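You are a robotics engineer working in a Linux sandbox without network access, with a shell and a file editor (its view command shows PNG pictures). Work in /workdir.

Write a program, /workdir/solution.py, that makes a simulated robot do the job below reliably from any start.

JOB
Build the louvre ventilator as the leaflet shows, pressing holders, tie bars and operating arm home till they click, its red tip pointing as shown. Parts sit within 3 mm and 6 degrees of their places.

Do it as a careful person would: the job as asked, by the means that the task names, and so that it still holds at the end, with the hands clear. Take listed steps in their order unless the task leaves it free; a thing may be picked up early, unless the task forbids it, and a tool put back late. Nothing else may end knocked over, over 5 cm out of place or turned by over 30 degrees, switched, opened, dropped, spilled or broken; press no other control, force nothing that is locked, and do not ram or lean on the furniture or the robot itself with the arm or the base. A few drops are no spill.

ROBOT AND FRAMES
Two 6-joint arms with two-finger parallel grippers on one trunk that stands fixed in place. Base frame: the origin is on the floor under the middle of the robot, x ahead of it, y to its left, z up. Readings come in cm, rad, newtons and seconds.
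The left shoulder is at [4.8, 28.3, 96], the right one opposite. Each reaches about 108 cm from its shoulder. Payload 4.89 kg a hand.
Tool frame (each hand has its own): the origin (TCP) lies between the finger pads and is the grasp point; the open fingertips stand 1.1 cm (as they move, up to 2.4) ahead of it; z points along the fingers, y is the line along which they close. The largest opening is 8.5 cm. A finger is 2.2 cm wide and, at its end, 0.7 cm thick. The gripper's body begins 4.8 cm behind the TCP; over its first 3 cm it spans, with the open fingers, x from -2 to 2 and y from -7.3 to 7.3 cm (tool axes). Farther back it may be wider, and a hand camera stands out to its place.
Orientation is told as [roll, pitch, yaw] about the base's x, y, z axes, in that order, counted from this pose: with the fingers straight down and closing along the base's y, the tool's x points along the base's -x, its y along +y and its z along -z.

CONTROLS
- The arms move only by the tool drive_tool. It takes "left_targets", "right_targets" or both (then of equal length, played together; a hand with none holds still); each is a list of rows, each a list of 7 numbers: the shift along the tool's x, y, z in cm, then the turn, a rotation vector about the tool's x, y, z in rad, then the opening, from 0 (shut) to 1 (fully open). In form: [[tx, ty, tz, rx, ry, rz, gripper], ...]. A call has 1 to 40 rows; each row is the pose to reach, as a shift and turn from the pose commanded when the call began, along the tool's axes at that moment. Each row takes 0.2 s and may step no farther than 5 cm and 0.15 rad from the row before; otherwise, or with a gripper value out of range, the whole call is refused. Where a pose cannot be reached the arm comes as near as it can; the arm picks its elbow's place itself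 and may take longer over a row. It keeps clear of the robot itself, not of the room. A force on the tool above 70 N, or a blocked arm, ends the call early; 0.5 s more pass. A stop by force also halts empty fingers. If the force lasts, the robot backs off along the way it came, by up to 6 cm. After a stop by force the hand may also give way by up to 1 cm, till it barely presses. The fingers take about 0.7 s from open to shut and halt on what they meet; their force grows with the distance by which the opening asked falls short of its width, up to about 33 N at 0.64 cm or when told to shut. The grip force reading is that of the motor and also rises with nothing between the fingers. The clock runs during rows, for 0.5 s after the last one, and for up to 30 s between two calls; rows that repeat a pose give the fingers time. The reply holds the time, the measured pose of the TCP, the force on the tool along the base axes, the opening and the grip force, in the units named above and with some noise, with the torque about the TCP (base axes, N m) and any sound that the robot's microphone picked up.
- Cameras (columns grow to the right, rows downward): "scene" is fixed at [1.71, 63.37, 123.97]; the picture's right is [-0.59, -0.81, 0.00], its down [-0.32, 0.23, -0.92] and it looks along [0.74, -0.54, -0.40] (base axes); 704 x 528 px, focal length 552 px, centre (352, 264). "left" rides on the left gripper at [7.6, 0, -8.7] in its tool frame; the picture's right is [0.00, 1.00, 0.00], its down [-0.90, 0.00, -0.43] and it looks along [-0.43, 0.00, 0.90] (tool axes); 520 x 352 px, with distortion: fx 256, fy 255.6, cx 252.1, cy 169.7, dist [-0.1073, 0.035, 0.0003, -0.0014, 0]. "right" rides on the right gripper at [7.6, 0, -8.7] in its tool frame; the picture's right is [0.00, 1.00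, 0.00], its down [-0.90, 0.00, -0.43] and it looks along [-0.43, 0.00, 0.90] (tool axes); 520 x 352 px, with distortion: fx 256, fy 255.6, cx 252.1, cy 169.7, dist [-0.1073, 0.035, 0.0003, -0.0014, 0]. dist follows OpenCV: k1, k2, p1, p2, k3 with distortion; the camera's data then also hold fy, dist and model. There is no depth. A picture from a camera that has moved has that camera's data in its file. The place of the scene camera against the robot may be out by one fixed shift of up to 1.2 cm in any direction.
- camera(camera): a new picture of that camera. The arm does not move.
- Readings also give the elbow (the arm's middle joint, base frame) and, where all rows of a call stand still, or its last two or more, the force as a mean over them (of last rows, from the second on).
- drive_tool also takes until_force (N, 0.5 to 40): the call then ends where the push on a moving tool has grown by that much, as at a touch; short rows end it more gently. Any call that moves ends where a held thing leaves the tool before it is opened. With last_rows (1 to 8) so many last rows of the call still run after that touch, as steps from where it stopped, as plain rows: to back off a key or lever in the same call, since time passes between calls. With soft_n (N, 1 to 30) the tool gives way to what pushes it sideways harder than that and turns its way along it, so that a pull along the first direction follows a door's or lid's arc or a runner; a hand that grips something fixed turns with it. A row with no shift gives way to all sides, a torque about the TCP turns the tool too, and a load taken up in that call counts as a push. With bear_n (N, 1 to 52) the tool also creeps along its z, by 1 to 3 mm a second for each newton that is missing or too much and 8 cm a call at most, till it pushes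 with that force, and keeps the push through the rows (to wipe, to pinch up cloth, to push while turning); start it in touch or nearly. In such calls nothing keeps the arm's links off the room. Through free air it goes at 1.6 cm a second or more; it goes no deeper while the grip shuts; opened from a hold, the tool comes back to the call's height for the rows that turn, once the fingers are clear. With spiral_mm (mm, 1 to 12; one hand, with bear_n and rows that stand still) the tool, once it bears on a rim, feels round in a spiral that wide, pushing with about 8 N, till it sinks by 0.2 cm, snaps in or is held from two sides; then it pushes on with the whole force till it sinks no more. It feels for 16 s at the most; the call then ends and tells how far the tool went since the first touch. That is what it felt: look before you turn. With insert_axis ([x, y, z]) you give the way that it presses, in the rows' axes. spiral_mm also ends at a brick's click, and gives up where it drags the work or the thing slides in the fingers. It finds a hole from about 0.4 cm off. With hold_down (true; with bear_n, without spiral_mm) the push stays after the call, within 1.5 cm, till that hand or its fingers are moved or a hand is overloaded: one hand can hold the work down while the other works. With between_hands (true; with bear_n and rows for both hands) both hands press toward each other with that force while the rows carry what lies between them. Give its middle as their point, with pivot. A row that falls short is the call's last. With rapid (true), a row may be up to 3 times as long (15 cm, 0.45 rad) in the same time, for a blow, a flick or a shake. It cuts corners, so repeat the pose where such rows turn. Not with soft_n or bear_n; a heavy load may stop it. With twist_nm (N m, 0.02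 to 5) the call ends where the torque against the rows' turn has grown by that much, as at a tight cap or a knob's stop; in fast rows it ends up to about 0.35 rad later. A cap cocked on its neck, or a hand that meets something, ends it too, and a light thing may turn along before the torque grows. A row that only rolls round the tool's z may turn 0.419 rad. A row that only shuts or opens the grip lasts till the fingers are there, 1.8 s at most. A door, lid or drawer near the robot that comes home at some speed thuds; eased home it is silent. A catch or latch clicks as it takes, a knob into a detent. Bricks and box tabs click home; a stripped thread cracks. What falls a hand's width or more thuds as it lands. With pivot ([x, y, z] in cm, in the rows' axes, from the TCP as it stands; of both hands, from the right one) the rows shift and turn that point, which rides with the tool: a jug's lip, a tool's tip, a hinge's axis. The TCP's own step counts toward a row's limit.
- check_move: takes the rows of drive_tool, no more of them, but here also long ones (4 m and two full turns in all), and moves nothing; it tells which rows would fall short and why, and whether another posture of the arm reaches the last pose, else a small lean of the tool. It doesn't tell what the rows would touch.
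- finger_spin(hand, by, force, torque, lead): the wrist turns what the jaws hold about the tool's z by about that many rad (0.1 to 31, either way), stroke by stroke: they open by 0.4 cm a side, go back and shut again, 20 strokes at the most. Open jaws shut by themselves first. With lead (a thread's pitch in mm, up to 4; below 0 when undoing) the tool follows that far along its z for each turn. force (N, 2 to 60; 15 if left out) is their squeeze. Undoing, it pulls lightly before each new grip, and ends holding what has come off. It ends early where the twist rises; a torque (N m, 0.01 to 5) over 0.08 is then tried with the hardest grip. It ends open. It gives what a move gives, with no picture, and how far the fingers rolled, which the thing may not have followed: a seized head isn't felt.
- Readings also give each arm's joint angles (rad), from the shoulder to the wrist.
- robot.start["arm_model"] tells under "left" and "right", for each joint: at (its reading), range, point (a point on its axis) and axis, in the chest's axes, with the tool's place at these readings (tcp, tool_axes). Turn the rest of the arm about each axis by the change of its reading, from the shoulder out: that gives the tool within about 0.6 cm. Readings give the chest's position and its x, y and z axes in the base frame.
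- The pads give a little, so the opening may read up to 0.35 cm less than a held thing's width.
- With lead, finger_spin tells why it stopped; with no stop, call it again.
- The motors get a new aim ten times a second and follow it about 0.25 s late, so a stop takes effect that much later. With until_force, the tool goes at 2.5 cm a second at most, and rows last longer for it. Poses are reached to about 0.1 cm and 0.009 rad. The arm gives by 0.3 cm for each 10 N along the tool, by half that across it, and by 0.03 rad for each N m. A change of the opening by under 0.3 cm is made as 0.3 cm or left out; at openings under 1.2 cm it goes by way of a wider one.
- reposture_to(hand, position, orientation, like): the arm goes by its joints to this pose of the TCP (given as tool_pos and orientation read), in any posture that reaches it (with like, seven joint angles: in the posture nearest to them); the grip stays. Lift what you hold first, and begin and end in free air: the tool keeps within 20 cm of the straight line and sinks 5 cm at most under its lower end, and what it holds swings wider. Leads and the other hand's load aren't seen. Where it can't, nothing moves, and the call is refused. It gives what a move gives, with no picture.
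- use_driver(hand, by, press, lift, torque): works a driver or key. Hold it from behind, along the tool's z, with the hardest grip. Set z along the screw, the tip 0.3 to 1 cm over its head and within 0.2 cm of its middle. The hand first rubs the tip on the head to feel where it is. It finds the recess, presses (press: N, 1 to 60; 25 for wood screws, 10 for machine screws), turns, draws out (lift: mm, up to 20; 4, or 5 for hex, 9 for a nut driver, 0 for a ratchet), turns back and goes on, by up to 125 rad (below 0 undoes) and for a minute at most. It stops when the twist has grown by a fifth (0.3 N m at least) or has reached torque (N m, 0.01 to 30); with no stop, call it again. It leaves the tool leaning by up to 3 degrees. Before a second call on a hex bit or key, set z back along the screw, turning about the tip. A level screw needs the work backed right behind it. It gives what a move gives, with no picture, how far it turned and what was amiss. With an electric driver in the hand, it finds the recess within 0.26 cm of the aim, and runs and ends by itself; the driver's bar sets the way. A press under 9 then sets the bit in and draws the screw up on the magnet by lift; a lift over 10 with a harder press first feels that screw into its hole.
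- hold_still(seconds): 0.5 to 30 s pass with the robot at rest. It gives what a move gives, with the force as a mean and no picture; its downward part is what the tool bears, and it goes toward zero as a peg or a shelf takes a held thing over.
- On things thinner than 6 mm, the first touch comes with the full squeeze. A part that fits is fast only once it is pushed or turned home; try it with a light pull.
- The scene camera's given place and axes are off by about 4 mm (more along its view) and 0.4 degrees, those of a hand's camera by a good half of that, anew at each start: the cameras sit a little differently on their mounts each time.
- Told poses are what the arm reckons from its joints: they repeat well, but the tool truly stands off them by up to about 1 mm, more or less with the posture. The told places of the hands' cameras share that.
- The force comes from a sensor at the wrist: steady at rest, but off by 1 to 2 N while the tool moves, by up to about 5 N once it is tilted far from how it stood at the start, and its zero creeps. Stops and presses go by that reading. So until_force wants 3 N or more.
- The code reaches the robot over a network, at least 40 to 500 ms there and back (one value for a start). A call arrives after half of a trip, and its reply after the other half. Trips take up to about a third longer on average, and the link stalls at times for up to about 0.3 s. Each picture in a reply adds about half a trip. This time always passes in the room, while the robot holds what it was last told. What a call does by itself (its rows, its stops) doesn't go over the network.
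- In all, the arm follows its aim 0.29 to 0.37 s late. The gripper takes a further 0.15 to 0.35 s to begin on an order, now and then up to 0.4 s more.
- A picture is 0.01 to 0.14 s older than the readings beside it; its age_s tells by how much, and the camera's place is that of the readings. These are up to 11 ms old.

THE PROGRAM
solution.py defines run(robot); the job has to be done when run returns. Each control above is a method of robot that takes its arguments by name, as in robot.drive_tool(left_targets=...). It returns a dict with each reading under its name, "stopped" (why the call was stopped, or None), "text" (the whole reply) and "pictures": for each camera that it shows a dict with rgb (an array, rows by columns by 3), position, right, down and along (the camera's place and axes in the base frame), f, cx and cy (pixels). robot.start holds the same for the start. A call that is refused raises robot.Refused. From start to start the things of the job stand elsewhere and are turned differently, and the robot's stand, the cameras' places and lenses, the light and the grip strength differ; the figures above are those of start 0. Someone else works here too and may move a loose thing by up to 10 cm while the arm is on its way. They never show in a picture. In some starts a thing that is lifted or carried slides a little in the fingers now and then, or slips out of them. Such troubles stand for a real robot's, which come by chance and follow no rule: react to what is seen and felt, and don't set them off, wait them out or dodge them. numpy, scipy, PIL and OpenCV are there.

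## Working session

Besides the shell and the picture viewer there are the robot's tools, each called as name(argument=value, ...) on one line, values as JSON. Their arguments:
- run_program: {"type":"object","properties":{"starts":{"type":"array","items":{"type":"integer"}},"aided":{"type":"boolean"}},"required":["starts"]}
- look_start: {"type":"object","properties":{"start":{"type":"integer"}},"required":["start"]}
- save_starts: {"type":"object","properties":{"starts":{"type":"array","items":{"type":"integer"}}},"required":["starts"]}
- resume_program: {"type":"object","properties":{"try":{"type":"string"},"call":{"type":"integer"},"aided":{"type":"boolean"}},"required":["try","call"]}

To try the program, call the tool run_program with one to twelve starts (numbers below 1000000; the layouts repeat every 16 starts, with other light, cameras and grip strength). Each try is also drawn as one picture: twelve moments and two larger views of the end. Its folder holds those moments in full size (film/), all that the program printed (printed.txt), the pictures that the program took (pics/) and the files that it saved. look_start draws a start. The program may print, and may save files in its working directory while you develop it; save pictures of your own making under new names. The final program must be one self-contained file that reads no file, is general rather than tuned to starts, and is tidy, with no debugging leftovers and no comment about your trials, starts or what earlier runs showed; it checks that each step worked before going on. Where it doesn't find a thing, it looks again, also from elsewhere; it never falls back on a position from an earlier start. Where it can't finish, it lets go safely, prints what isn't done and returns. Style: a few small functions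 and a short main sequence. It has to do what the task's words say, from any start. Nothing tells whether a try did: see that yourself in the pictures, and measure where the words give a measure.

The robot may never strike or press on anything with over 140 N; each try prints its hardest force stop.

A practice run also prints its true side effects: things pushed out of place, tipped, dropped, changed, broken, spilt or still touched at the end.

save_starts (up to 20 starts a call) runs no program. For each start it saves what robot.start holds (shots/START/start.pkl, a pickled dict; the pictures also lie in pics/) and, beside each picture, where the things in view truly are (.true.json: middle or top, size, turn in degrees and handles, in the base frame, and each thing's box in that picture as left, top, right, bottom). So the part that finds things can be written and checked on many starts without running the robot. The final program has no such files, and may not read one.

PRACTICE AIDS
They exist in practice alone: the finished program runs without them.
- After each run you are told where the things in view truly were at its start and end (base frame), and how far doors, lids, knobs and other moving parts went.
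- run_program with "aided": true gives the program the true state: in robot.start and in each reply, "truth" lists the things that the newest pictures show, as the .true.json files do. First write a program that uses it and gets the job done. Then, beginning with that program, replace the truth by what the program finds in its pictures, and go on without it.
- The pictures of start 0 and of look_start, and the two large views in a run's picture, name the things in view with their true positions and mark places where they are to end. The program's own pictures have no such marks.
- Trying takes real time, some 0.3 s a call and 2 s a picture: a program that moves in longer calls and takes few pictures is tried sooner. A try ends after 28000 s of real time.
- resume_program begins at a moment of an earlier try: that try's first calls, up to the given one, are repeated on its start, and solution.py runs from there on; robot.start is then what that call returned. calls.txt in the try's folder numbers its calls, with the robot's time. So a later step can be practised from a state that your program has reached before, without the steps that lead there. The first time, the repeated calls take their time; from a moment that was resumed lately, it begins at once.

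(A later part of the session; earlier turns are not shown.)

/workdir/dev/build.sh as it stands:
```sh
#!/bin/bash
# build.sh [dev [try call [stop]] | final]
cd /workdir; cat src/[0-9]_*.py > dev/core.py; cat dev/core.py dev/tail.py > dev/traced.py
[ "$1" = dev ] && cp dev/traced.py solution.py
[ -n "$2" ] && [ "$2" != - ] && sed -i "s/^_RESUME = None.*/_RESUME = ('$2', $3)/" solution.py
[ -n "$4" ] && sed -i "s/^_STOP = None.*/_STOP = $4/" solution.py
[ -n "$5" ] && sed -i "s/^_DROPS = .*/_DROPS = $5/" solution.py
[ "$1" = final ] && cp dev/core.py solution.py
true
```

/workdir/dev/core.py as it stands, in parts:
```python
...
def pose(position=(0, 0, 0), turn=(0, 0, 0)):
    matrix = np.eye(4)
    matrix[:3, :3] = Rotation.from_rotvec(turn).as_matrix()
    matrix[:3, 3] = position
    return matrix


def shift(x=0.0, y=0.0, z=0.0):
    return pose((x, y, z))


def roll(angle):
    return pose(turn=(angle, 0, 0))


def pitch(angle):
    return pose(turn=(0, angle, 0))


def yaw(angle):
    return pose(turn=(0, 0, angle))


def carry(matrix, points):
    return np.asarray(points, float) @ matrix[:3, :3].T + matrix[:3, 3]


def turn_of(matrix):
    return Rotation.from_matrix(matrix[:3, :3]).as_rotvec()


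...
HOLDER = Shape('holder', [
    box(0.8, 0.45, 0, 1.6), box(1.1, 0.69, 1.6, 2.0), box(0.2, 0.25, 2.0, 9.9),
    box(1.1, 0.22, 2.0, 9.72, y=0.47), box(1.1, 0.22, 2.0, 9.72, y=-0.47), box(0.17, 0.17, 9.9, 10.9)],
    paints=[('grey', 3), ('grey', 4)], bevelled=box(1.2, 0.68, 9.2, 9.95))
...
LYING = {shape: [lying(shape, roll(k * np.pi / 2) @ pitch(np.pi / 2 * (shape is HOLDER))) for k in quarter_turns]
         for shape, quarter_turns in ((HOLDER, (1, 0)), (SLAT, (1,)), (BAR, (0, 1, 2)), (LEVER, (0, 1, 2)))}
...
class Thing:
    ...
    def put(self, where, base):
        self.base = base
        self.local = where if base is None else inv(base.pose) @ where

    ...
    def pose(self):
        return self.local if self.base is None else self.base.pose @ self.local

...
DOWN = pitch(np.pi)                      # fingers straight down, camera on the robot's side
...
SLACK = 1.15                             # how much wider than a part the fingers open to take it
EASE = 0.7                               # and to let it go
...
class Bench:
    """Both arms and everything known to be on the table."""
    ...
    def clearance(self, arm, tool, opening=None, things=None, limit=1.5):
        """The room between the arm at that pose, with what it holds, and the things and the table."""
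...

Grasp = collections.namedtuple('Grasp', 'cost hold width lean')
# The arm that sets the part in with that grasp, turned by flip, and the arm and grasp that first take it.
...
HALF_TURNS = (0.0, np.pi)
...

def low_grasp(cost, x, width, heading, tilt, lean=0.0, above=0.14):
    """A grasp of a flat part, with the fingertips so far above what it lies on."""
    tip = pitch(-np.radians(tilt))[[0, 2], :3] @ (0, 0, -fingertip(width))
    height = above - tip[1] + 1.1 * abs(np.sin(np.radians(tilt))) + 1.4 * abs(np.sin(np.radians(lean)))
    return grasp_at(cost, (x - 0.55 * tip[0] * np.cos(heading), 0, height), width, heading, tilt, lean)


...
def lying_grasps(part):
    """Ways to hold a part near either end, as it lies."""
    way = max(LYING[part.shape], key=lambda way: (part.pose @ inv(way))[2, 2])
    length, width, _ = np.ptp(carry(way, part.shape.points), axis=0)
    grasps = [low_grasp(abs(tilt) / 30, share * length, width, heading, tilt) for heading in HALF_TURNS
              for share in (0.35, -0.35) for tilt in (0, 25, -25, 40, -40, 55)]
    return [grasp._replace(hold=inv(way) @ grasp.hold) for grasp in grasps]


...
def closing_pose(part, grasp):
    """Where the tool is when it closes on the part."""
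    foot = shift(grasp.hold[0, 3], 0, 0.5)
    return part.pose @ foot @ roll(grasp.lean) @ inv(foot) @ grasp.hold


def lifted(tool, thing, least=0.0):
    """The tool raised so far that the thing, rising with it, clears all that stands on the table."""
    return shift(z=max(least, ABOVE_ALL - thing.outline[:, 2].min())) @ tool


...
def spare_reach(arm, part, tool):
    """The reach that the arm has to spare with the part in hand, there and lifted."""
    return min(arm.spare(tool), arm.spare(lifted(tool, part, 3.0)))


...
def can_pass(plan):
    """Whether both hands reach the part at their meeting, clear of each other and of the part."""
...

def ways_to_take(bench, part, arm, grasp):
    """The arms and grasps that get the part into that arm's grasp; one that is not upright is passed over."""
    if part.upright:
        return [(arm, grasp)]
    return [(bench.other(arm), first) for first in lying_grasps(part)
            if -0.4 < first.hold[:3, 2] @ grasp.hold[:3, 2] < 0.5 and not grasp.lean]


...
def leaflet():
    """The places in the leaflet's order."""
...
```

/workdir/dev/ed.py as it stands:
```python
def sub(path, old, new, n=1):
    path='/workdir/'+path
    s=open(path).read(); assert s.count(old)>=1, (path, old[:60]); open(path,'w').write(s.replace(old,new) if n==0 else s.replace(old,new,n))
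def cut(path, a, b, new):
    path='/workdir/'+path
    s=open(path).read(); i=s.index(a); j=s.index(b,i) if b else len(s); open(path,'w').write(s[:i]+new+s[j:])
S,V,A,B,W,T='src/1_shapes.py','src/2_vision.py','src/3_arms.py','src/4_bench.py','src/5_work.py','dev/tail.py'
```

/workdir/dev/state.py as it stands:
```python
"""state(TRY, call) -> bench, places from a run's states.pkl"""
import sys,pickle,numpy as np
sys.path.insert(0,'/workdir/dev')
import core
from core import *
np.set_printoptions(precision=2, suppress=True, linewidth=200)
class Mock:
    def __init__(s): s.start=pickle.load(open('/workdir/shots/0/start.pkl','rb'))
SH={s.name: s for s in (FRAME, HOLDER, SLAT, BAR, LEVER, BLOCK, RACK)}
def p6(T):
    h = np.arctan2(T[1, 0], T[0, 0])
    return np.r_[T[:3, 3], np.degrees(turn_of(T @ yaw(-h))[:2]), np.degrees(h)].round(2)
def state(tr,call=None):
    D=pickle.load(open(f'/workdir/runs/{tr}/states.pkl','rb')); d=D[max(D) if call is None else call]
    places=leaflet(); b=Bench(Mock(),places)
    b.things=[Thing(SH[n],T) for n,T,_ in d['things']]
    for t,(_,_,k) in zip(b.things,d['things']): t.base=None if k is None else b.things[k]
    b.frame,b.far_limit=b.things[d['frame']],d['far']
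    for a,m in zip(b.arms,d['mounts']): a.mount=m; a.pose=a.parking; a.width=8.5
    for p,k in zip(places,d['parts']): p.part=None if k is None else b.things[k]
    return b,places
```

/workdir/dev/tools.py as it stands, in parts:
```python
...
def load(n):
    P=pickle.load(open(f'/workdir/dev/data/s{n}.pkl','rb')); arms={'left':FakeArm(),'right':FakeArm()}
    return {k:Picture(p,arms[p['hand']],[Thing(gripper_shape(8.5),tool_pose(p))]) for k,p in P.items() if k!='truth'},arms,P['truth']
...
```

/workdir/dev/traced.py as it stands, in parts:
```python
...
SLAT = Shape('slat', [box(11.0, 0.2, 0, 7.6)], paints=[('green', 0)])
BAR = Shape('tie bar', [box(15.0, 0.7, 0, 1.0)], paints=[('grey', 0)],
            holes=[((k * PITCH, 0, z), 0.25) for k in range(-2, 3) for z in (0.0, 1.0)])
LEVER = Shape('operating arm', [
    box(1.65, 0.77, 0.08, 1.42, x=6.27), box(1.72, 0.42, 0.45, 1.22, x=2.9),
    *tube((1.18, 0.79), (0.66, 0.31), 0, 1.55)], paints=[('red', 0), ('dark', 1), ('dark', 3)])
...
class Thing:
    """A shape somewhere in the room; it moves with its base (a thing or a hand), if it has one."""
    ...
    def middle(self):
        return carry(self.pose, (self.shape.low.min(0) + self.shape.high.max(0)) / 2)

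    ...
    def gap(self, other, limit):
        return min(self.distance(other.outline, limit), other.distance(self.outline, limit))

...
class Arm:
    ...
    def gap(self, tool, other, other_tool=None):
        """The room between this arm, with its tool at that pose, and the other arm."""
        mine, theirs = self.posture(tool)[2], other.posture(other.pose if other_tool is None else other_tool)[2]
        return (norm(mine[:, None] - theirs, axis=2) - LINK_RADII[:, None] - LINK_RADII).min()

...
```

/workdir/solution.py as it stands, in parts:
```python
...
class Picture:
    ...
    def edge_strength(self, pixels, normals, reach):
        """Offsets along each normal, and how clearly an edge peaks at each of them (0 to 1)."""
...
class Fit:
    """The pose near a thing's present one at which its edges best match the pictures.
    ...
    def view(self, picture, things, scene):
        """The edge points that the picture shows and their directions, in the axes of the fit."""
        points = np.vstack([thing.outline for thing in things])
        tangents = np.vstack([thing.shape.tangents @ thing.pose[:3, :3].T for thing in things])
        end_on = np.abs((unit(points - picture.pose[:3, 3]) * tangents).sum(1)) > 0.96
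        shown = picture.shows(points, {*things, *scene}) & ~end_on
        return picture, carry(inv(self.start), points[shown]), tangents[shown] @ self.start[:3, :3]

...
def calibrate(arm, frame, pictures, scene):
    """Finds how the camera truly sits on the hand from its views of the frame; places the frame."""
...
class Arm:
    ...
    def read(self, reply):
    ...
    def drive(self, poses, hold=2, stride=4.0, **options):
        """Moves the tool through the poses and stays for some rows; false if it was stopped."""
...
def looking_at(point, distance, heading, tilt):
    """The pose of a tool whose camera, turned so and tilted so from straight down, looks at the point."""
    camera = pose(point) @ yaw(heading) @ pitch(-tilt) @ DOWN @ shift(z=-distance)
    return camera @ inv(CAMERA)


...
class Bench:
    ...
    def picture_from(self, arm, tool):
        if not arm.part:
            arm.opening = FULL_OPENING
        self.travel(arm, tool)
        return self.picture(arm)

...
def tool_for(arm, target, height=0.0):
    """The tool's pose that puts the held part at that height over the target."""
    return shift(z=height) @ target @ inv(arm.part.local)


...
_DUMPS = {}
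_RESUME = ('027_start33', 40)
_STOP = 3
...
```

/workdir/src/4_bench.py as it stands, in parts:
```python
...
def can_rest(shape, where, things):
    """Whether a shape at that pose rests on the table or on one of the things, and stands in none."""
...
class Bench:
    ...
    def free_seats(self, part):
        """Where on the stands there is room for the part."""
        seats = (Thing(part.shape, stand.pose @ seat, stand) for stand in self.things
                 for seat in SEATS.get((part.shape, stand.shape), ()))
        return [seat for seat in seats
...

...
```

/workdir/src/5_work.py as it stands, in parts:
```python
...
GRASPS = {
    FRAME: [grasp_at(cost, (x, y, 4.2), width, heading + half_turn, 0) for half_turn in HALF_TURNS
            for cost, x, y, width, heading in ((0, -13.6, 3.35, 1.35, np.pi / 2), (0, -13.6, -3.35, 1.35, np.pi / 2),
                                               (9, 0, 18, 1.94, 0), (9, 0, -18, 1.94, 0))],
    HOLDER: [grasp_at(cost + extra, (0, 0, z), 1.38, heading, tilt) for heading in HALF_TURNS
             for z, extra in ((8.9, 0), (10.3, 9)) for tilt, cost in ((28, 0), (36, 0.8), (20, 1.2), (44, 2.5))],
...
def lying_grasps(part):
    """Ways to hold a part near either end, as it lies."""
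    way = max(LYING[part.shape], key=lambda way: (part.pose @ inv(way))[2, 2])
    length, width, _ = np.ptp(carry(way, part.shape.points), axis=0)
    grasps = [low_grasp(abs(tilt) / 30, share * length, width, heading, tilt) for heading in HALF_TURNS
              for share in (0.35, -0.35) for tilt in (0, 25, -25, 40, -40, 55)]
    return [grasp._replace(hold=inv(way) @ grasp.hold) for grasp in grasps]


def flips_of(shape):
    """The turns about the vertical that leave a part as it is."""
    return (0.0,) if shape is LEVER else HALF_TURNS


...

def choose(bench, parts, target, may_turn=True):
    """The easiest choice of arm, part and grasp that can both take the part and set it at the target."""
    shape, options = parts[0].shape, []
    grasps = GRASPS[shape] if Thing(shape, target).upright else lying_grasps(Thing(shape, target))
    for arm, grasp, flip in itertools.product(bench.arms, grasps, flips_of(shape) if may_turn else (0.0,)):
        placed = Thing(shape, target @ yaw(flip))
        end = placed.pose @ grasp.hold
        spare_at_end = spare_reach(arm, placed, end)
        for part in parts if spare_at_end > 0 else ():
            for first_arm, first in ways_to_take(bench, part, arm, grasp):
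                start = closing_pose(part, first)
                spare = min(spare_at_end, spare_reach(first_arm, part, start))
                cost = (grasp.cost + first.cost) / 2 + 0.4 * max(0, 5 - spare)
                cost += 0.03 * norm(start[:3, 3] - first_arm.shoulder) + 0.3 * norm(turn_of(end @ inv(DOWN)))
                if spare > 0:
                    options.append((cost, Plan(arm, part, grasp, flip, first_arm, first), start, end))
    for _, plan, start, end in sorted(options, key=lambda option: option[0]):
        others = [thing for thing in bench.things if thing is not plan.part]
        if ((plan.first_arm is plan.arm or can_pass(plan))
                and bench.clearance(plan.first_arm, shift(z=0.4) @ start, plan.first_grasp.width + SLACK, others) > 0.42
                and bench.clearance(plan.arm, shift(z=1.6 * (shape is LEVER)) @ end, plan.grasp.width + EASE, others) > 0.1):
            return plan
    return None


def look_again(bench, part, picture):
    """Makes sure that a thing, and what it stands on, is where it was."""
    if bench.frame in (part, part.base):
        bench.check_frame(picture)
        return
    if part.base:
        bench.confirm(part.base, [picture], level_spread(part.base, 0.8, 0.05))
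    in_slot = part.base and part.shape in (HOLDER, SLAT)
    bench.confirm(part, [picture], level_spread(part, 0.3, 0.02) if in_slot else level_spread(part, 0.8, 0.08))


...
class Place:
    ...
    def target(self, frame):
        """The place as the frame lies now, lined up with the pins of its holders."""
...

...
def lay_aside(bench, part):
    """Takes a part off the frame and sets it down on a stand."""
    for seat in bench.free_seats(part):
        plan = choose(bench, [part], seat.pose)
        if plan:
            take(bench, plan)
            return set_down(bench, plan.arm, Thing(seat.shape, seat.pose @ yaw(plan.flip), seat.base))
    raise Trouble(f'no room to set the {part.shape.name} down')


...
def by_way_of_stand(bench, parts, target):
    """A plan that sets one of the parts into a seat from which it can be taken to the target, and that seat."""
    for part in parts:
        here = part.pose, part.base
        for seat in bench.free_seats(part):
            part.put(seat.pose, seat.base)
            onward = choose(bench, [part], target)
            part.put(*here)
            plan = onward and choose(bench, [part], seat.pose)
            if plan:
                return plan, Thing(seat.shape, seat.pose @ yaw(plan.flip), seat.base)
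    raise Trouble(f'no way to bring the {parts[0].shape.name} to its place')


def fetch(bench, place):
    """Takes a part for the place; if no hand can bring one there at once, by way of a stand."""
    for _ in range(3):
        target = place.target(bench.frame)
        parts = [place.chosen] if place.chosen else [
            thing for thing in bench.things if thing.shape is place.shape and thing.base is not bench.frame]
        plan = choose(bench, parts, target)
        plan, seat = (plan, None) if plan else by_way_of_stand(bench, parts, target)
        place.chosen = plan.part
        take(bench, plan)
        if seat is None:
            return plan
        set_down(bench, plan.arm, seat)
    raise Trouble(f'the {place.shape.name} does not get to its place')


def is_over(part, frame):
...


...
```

```bash
cd /workdir/dev && cat > a_.py <<'EOF'
from state import *
import core
b,places=state('027_start33',40)
h=min((t for t in b.things if t.shape is HOLDER),key=lambda t:norm(t.pose[:2,3]-(70.8,-19.3)))
T=pose((66.01,-10.9,75.26),np.radians((112.91,36.44,0)))@yaw(np.radians(-152.13))
h.put(T,None); print(p6(T),T[:3,:3].round(2),h.middle)
others=[t for t in b.things if t is not h]
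way = max(LYING[HOLDER], key=lambda way: (h.pose @ inv(way))[2, 2])
length, width, _ = np.ptp(carry(way, HOLDER.points), axis=0); print(length,width)
for share in (-.35,-.2,0,.2,.35):
  for heading in HALF_TURNS:
    row=[]
    for tilt in (0,25,-25,40,-40,55):
        g=low_grasp(0,share*length,width,heading,tilt); g=g._replace(hold=inv(way)@g.hold)
        st=closing_pose(h,g)
        row.append(round(float(b.clearance(b.arms[1],shift(z=.4)@st,width+SLACK,others)),2))
    print(share,round(heading),row)
EOF
python a_.py
```

```text
[  66.01  -10.9    75.26  116.88   21.63 -166.94] [[-0.96  0.02  0.27]
 [-0.22  0.5  -0.84]
 [-0.15 -0.86 -0.48]] [ 67.48 -15.45  72.65]
10.9 1.38
-0.35 0 [-5.77, -3.45, -7.7, -2.81, -10.93, -2.33]
-0.35 3 [-5.77, -7.7, -3.45, -10.93, -2.81, -13.84]
-0.2 0 [-6.41, -4.23, -8.48, -3.6, -11.71, -3.11]
-0.2 3 [-6.41, -8.48, -4.23, -11.71, -3.6, -14.62]
0 0 [-6.67, -5.28, -9.53, -4.64, -12.76, -4.15]
0 3 [-6.67, -9.53, -5.28, -12.76, -4.64, -15.67]
0.2 0 [-7.72, -6.32, -10.57, -5.69, -13.8, -5.2]
0.2 3 [-7.72, -10.57, -6.32, -13.8, -5.69, -16.71]
0.35 0 [-8.5, -7.11, -11.36, -6.47, -14.59, -5.98]
0.35 3 [-8.5, -11.36, -7.11, -14.59, -6.47, -17.5]
```

```bash
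cd /workdir/dev && sed -i 's/^T=pose.*/T=shift(71.45,-10,74.1)@yaw(0.16)@LYING[HOLDER][1]/' a_.py && cat >> a_.py <<'EOF'
print([ (bool(choose(b,[h],s.pose))) for s in b.free_seats(h)], bool(choose(b,[h],places[0].target(b.frame))))
EOF
python a_.py; python -c "
from state import *
for w in LYING[HOLDER]: print(np.ptp(carry(w,HOLDER.points),axis=0))"
```

```text
[ 66.07 -10.87  75.2  -14.34  88.85   9.17] [[ 0.   -0.16  0.99]
 [ 0.    0.99  0.16]
 [-1.    0.    0.  ]] [ 71.45 -10.    75.2 ]
10.9 1.38
-0.35 0 [0.0, 0.0, 0.0, 0.0, 0.0, -0.8]
-0.35 3 [0.0, 0.0, 0.0, 0.0, 0.0, -0.8]
-0.2 0 [0.0, 0.0, 0.0, 0.0, 0.0, -0.8]
-0.2 3 [0.0, 0.0, 0.0, 0.0, 0.0, -0.8]
0 0 [0.0, 0.0, 0.0, 0.0, 0.0, -0.8]
0 3 [0.0, 0.0, 0.0, 0.0, 0.0, -0.8]
0.2 0 [0.0, 0.0, 0.0, 0.0, 0.0, -0.8]
0.2 3 [0.0, 0.0, 0.0, 0.0, 0.0, -0.8]
0.35 0 [0.0, 0.0, 0.09, 0.0, 0.1, -0.8]
0.35 3 [0.0, 0.09, 0.0, 0.1, 0.0, -0.8]
[False] False
[10.9   2.2   1.38]
[10.9   1.38  2.2 ]
```

```bash
cd /workdir/dev && python - <<'EOF'
from ed import *
sub(W,"""    length, width, _ = np.ptp(carry(way, part.shape.points), axis=0)
    grasps = [low_grasp(abs(tilt) / 30, share * length, width, heading, tilt) for heading in HALF_TURNS
              for share in (0.35, -0.35) for tilt in (0, 25, -25, 40, -40, 55)]""","""    length, width, height = np.ptp(carry(way, part.shape.points), axis=0)
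    grasps = [low_grasp(abs(tilt) / 30, share * length, width, heading, tilt, above=max(0.14, height - 1.0))
              for heading in HALF_TURNS for share in (0.35, -0.35) for tilt in (0, 25, -25, 40, -40, 55)]""")
EOF
./build.sh; python a_.py | tail -1; cat > b_.py <<'EOF'
from state import *
import time
rng=np.random.default_rng(1)
for shape,k,call_index in ((HOLDER,0,0),(HOLDER,1,0),(SLAT,0,10),(BAR,1,15),(BAR,2,15),(LEVER,1,17),(LEVER,2,17)):
    ok=n=0; fails=[]
    for tr in ('027_start33','026_start21','026_start22','026_start23','026_start24','026_start25','026_start30','026_start31'):
        calls=sorted(pickle.load(open(f'/workdir/runs/{tr}/states.pkl','rb')))
        b,places=state(tr,calls[call_index]); place=places[call_index]
        part=[t for t in b.things if t.shape is shape and t.base is not b.frame][0]
        start=part.middle; target=place.target(b.frame)
        for _ in range(40):
            p=start+(target[:3,3]-start)*rng.uniform(0,.8)+rng.normal(0,2,3)
            T=shift(p[0],p[1],74)@yaw(np.arctan2(part.pose[1,0],part.pose[0,0])+rng.normal(0,.5))@LYING[shape][k]
            part.put(T,None)
            if all(part.gap(t,.1)>=.1 for t in b.things if t is not part) and can_rest(shape,T,[t for t in b.things if t is not part]): break
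        else: continue
        n+=1
        try:
            if is_over(part,b.frame): good=any(choose(b,[part],s.pose) for s in b.free_seats(part))
            else: good=choose(b,[part],target) or by_way_of_stand(b,[part],target)
        except Trouble: good=False
        ok+=bool(good)
        if not good: fails.append((tr[-2:],part.middle.round()[:2].tolist(),round(min(part.gap(t,9) for t in b.things if t is not part),1)))
    print(shape.name,k,ok,'/',n,fails)
EOF
python b_.py | sed 's/np.float64//g'
```

```text
[False] False
holder 0 6 / 6 []
holder 1 6 / 7 [('22', [96.0, 5.0], (1.7))]
slat 0 1 / 1 []
tie bar 1 5 / 6 [('25', [97.0, -13.0], (4.9))]
tie bar 2 5 / 8 [('23', [87.0, -22.0], (0.6)), ('24', [83.0, -15.0], (0.1)), ('30', [85.0, -29.0], (0.4))]
operating arm 1 8 / 8 []
operating arm 2 6 / 8 [('25', [65.0, -28.0], (0.8)), ('31', [77.0, -14.0], (0.2))]
```

```bash
cd /workdir/dev && python - <<'EOF'
from ed import *
sub(W,"""    grasps = [low_grasp(abs(tilt) / 30, share * length, width, heading, tilt, above=max(0.14, height - 1.0))
              for heading in HALF_TURNS for share in (0.35, -0.35) for tilt in (0, 25, -25, 40, -40, 55)]""",
"""    grasps = [low_grasp(abs(tilt) / 30 + 0.5 * abs(x), x, width, heading, tilt, above=max(0.14, height - 1.0))
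              for heading in HALF_TURNS for tilt in (0, 25, -25, 40, -40, 55)
              for x in (0.35 * length, -0.35 * length, length / 2 - 1.2, 1.2 - length / 2)]""")
cut(W,'def choose(','        placed = Thing(shape, target @ yaw(flip))','''def choose(bench, parts, target, grasps=None, may_turn=True):
    """The easiest choice of arm, part and grasp that can both take the part and set it at the target."""
    shape, options = parts[0].shape, []
    flips = flips_of(shape) if may_turn else (0.0,)
    for arm, grasp, flip in itertools.product(bench.arms, grasps or GRASPS[shape], flips):
''')
sub(W,'def look_again(','''def choose_for_seat(bench, part, seat):
    """The plan to set a part into a seat; a part that is to lie there may be held anywhere."""
    grasps = GRASPS[part.shape] * bool(seat.upright) + lying_grasps(seat) * (part.shape in (BAR, LEVER))
    return choose(bench, [part], seat.pose, grasps)


def look_again(''')
sub(W,'plan = choose(bench, [part], seat.pose)\n','plan = choose_for_seat(bench, part, seat)\n')
sub(W,'plan = onward and choose(bench, [part], seat.pose)','plan = onward and choose_for_seat(bench, part, seat)')
sub(W,"""        parts = [place.chosen] if place.chosen else [
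            thing for thing in bench.things if thing.shape is place.shape and thing.base is not bench.frame]
""","""        parts = [thing for thing in bench.things if thing.shape is place.shape and thing.base is not bench.frame]
""")
EOF
./build.sh; sed -i 's/any(choose(b,\[part\],s.pose)/any(choose_for_seat(b,part,s)/; s/(BAR,1,15),/(BAR,0,15),(BAR,1,15),/; s/(HOLDER,0,0),(HOLDER,1,0),(SLAT,0,10),//; s/(LEVER,1,17)/(LEVER,0,17),(LEVER,1,17)/' b_.py; sed -i "s/'026_start31'):/'026_start31','026_start18','026_start19','026_start20')*2:/" b_.py; time python b_.py | sed 's/np.float64//g'
```

```text
tie bar 0 16 / 16 []
tie bar 1 13 / 16 [('25', [98.0, -11.0], (3.1)), ('24', [77.0, -30.0], (0.3)), ('25', [100.0, -15.0], (5.1))]
tie bar 2 16 / 17 [('31', [87.0, -33.0], (1.0))]Traceback (most recent call last):
  File "/workdir/dev/b_.py", line 8, in <module>
    b,places=state(tr,calls[call_index]); place=places[call_index]
                      ~~~~~^^^^^^^^^^^^
IndexError: list index out of range

real	1m32.625s
user	1m32.535s
sys	0m0.125s
```

```bash
cd /workdir/dev && python - <<'EOF'
from ed import *
cut(W,'    grasps = [low_grasp(abs(tilt) / 30','    return [grasp._replace','''    grasps = [low_grasp(abs(tilt) / 30 + 0.5 * abs(x) + 0.3 * abs(lean), x, width, heading, tilt, lean,
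                        above=max(0.14, height - 1.0))
              for heading in HALF_TURNS for x in (0.35 * length, -0.35 * length, length / 2 - 1.2, 1.2 - length / 2)
              for tilt, lean in ((0, 0), (25, 0), (-25, 0), (40, 0), (-40, 0), (55, 0), (0, 14), (0, -14))]
''')
EOF
grep -n "def closing_pose" -A5 ../src/5_work.py; ./build.sh; sed -i "s/,'026_start20')/)/; s/(BAR,0,15),//; s/(BAR,2,15),//" b_.py; time python b_.py | sed 's/np.float64//g'
```

```text
53:def closing_pose(part, grasp):
54-    """Where the tool is when it closes on the part."""
55-    foot = shift(grasp.hold[0, 3], 0, 0.5)
56-    return part.pose @ foot @ roll(grasp.lean) @ inv(foot) @ grasp.hold
57-
58-
tie bar 1 15 / 15 []
operating arm 0 18 / 20 [('25', [65.0, -27.0], (1.1)), ('30', [65.0, -16.0], (0.8))]
operating arm 1 18 / 20 [('30', [66.0, -16.0], (1.1)), ('25', [65.0, -27.0], (1.4))]
operating arm 2 19 / 20 [('22', [71.0, -9.0], (0.8))]
real	6m52.508s
user	6m52.439s
sys	0m0.138s
```

```bash
cd /workdir/dev && cp core.py core_old.py && python - <<'EOF'
from ed import *
cut(W,'Grasp = collections','def low_grasp','''# hold is the tool's pose in the part's axes, closing the same before the fingers have turned the part.
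Grasp = collections.namedtuple('Grasp', 'cost width hold closing leans')
# The arm that sets the part in with that grasp, turned by flip, and the arm and grasp that first take it.
Plan = collections.namedtuple('Plan', 'arm part grasp flip first_arm first_grasp')
HALF_TURNS = (0.0, np.pi)


def grasp_at(cost, point, width, heading, tilt, lean=0.0):
    """A way to hold a part; tilt (along the part) and lean (across it) are in degrees."""
    hold, foot = pose(point) @ yaw(heading) @ pitch(-np.radians(tilt)) @ DOWN, shift(point[0], 0, 0.5)
    return Grasp(cost, width, hold, foot @ roll(np.radians(lean)) @ inv(foot) @ hold, bool(lean))


''')
sub(W,"return [grasp._replace(hold=inv(way) @ grasp.hold) for grasp in grasps]","return [grasp._replace(hold=inv(way) @ grasp.hold, closing=inv(way) @ grasp.closing) for grasp in grasps]")
cut(W,'def closing_pose(','def lifted(','')
cut(W,'def ways_to_take(','def choose_for_seat(','''class Stance:
    """An arm with a grasp on a part, where it takes the part or lets it go."""

    def __init__(self, arm, part, grasp, tool, flip=0.0):
        self.arm, self.part, self.grasp, self.tool, self.flip = arm, part, grasp, tool, flip
        self.spare = spare_reach(arm, part, tool)

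    def leads_to(self, end):
        """An upright part stays in the hand as it is; any other is passed to the other hand."""
        if self.part.upright:
            return self.arm is end.arm and self.grasp is end.grasp
        facing = self.grasp.hold[:3, 2] @ end.grasp.hold[:3, 2]
        return self.arm is not end.arm and -0.4 < facing < 0.5 and not end.grasp.leans


def effort(start, end):
    return ((start.grasp.cost + end.grasp.cost) / 2 + 0.4 * max(0, 5 - min(start.spare, end.spare))
            + 0.03 * norm(start.tool[:3, 3] - start.arm.shoulder) + 0.3 * norm(turn_of(end.tool @ inv(DOWN))))


def choose(bench, parts, target, grasps=None, may_turn=True):
    """The easiest choice of arm, part and grasp that can both take the part and set it at the target."""
    @functools.cache
    def room(stance, part, height, slack):
        others = [thing for thing in bench.things if thing is not part]
        return bench.clearance(stance.arm, shift(z=height) @ stance.tool, stance.grasp.width + slack, others)

    shape = parts[0].shape
    grasps, flips = grasps or GRASPS[shape], flips_of(shape) if may_turn else (0.0,)
    starts = [Stance(arm, part, grasp, part.pose @ grasp.closing) for part in parts
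              for grasp in (grasps if part.upright else lying_grasps(part)) for arm in bench.arms]
    ends = [Stance(arm, Thing(shape, target @ yaw(flip)), grasp, target @ yaw(flip) @ grasp.hold, flip)
            for arm in bench.arms for grasp in grasps for flip in flips]
    starts, ends = ([stance for stance in stances if stance.spare > 0] for stances in (starts, ends))
    pairs = [(start, end) for end in ends for start in starts if start.leads_to(end)]
    for start, end in sorted(pairs, key=lambda pair: effort(*pair)):
        plan = Plan(end.arm, start.part, end.grasp, end.flip, start.arm, start.grasp)
        if (room(start, plan.part, 0.4, SLACK) > 0.42 and room(end, plan.part, 1.6 * (shape is LEVER), EASE) > 0.1
                and (start.arm is end.arm or can_pass(plan))):
            return plan
    return None


''')
sub(W,'closing_pose(part, grasp)','part.pose @ grasp.closing',0)
EOF
./build.sh; grep -n "closing" core.py | head -20; cat > c_.py <<'EOF'
import state as S, core, core_old, pickle, time, numpy as np
from state import p6
def load(m,tr,call):
    d=pickle.load(open(f'/workdir/runs/{tr}/states.pkl','rb'))[call]
    SH={s.name:s for s in (m.FRAME,m.HOLDER,m.SLAT,m.BAR,m.LEVER,m.BLOCK,m.RACK)}
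    places=m.leaflet(); b=m.Bench(S.Mock(),places)
    b.things=[m.Thing(SH[n],T) for n,T,_ in d['things']]
    for t,(_,_,k) in zip(b.things,d['things']): t.base=None if k is None else b.things[k]
    b.frame,b.far_limit=b.things[d['frame']],d['far']
    for p,k in zip(places,d['parts']): p.part=None if k is None else b.things[k]
    return b,places
same=diff=0; T=[0,0]
for tr in ('027_start33','026_start21','026_start22','026_start23','026_start25','026_start31'):
    for call in sorted(pickle.load(open(f'/workdir/runs/{tr}/states.pkl','rb'))):
        out=[]
        for i,m in enumerate((core_old,core)):
            b,places=load(m,tr,call); place=next(p for p in places if not p.part); t0=time.process_time()
            p=m.choose(b,[t for t in b.things if t.shape is place.shape and t.base is not b.frame],place.target(b.frame)); T[i]+=time.process_time()-t0
            out.append(p and (p.arm.name,b.things.index(p.part),p.grasp.hold.round(3).tolist(),p.flip))
        if out[0]==out[1]: same+=1
        else: diff+=1; print(tr,call,out)
print(same,diff,T)
EOF
python c_.py | cut -c1-400 | tail; time python b_.py | sed 's/np.float64//g'
```

```text
955:# hold is the tool's pose in the part's axes, closing the same before the fingers have turned the part.
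956:Grasp = collections.namedtuple('Grasp', 'cost width hold closing leans')
999:    return [grasp._replace(hold=inv(way) @ grasp.hold, closing=inv(way) @ grasp.closing) for grasp in grasps]
1071:    starts = [Stance(arm, part, grasp, part.pose @ grasp.closing) for part in parts
1104:    miss = inv(arm.pose) @ part.pose @ grasp.closing
1115:    start = part.pose @ grasp.closing
1117:    start = part.pose @ grasp.closing
1124:    arm.settle(part.pose @ grasp.closing, tolerance=0.08, tries=3)
026_start25 575 [('right', 19, [[0.978, -0.0, 0.208, -3.63], [-0.0, -1.0, -0.0, 0.0], [0.208, 0.0, -0.978, 3.055], [0.0, 0.0, 0.0, 1.0]], 3.141592653589793), ('right', 19, [[-0.978, 0.0, 0.208, -3.63], [0.0, 1.0, 0.0, 0.0], [-0.208, 0.0, -0.978, 3.055], [0.0, 0.0, 0.0, 1.0]], 0.0)]
107 1 [13.741330926999996, 11.955168544999989]
tie bar 1 15 / 15 []
operating arm 0 18 / 20 [('25', [65.0, -27.0], (1.1)), ('30', [65.0, -16.0], (0.8))]
operating arm 1 18 / 20 [('30', [66.0, -16.0], (1.1)), ('25', [65.0, -27.0], (1.4))]
operating arm 2 20 / 20 []
real	1m16.373s
user	1m16.502s
sys	0m0.067s
```

```bash
cd /workdir/dev && awk 'length>120{print FILENAME": "FNR": "length": "$0}' ../src/*.py; python -m pyflakes core.py 2>&1 | head; rm -rf src_v2; cp -r ../src src_v2
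```

```text
../src/2_vision.py: 150: 121:         strength = np.vstack([picture.edge_strength(pixels, normals, reach)[1] for picture, pixels, normals, _ in views])
../src/4_bench.py: 155: 121:         seats = self.free_seats(part) + [Thing(part.shape, place.target(self.frame), self.frame) for place in self.places
../src/4_bench.py: 239: 125:             pictures = [self.picture_from(arm, looking_at(self.frame.middle + (x, 0, 0), distance, heading * arm.side, tilt))
../src/5_work.py: 212: 128:     kept, slid = (Fit(part, pictures, bench.things, spread, axes=axes) for spread in (little, (1.6, 0.15, 1.6, 0, 0.25, twist)))
../src/5_work.py: 358: 124:     clear = arm.drive([tool_for(arm, goal, height) for height in (joint.view[2, 3], joint.heights[0] + 0.7)], until_force=6)
python3.13: No module named pyflakes
```

```bash
cd /workdir/dev && python - <<'EOF'
from ed import *
sub(V,"""        strength = np.vstack([picture.edge_strength(pixels, normals, reach)[1] for picture, pixels, normals, _ in views])
""","""        strength = np.vstack([picture.edge_strength(pixels, normals, reach)[1]
                              for picture, pixels, normals, _ in views])
""")
sub(B,"""        seats = self.free_seats(part) + [Thing(part.shape, place.target(self.frame), self.frame) for place in self.places
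                                         if place.shape is part.shape and place.part in (None, part)]
""","""        places = [place for place in self.places if place.shape is part.shape and place.part in (None, part)]
        seats = self.free_seats(part) + [Thing(part.shape, place.target(self.frame), self.frame) for place in places]
""")
sub(B,"""            pictures = [self.picture_from(arm, looking_at(self.frame.middle + (x, 0, 0), distance, heading * arm.side, tilt))
                        for x, distance, heading, tilt in views]
            if calibrate(arm, self.frame, pictures, self.things):""","""            tools = [looking_at(self.frame.middle + (x, 0, 0), distance, heading * arm.side, tilt)
                     for x, distance, heading, tilt in views]
            if calibrate(arm, self.frame, [self.picture_from(arm, tool) for tool in tools], self.things):""")
sub(W,"""    kept, slid = (Fit(part, pictures, bench.things, spread, axes=axes) for spread in (little, (1.6, 0.15, 1.6, 0, 0.25, twist)))
""","""    much = (1.6, 0.15, 1.6, 0, 0.25, twist)
    kept, slid = (Fit(part, pictures, bench.things, spread, axes=axes) for spread in (little, much))
""")
sub(W,"""    clear = arm.drive([tool_for(arm, goal, height) for height in (joint.view[2, 3], joint.heights[0] + 0.7)], until_force=6)
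""","""    approach = [tool_for(arm, goal, height) for height in (joint.view[2, 3], joint.heights[0] + 0.7)]
    clear = arm.drive(approach, until_force=6)
""")
EOF
./build.sh dev; python -c "import ast;ast.parse(open('../solution.py').read())"; grep -n "^_RESUME\|^_STOP\|^_DROPS" ../solution.py
```

```text
1623:_RESUME = None  # RESUME
1624:_STOP = None  # STOP
1625:_DROPS = []  # DROPS
```

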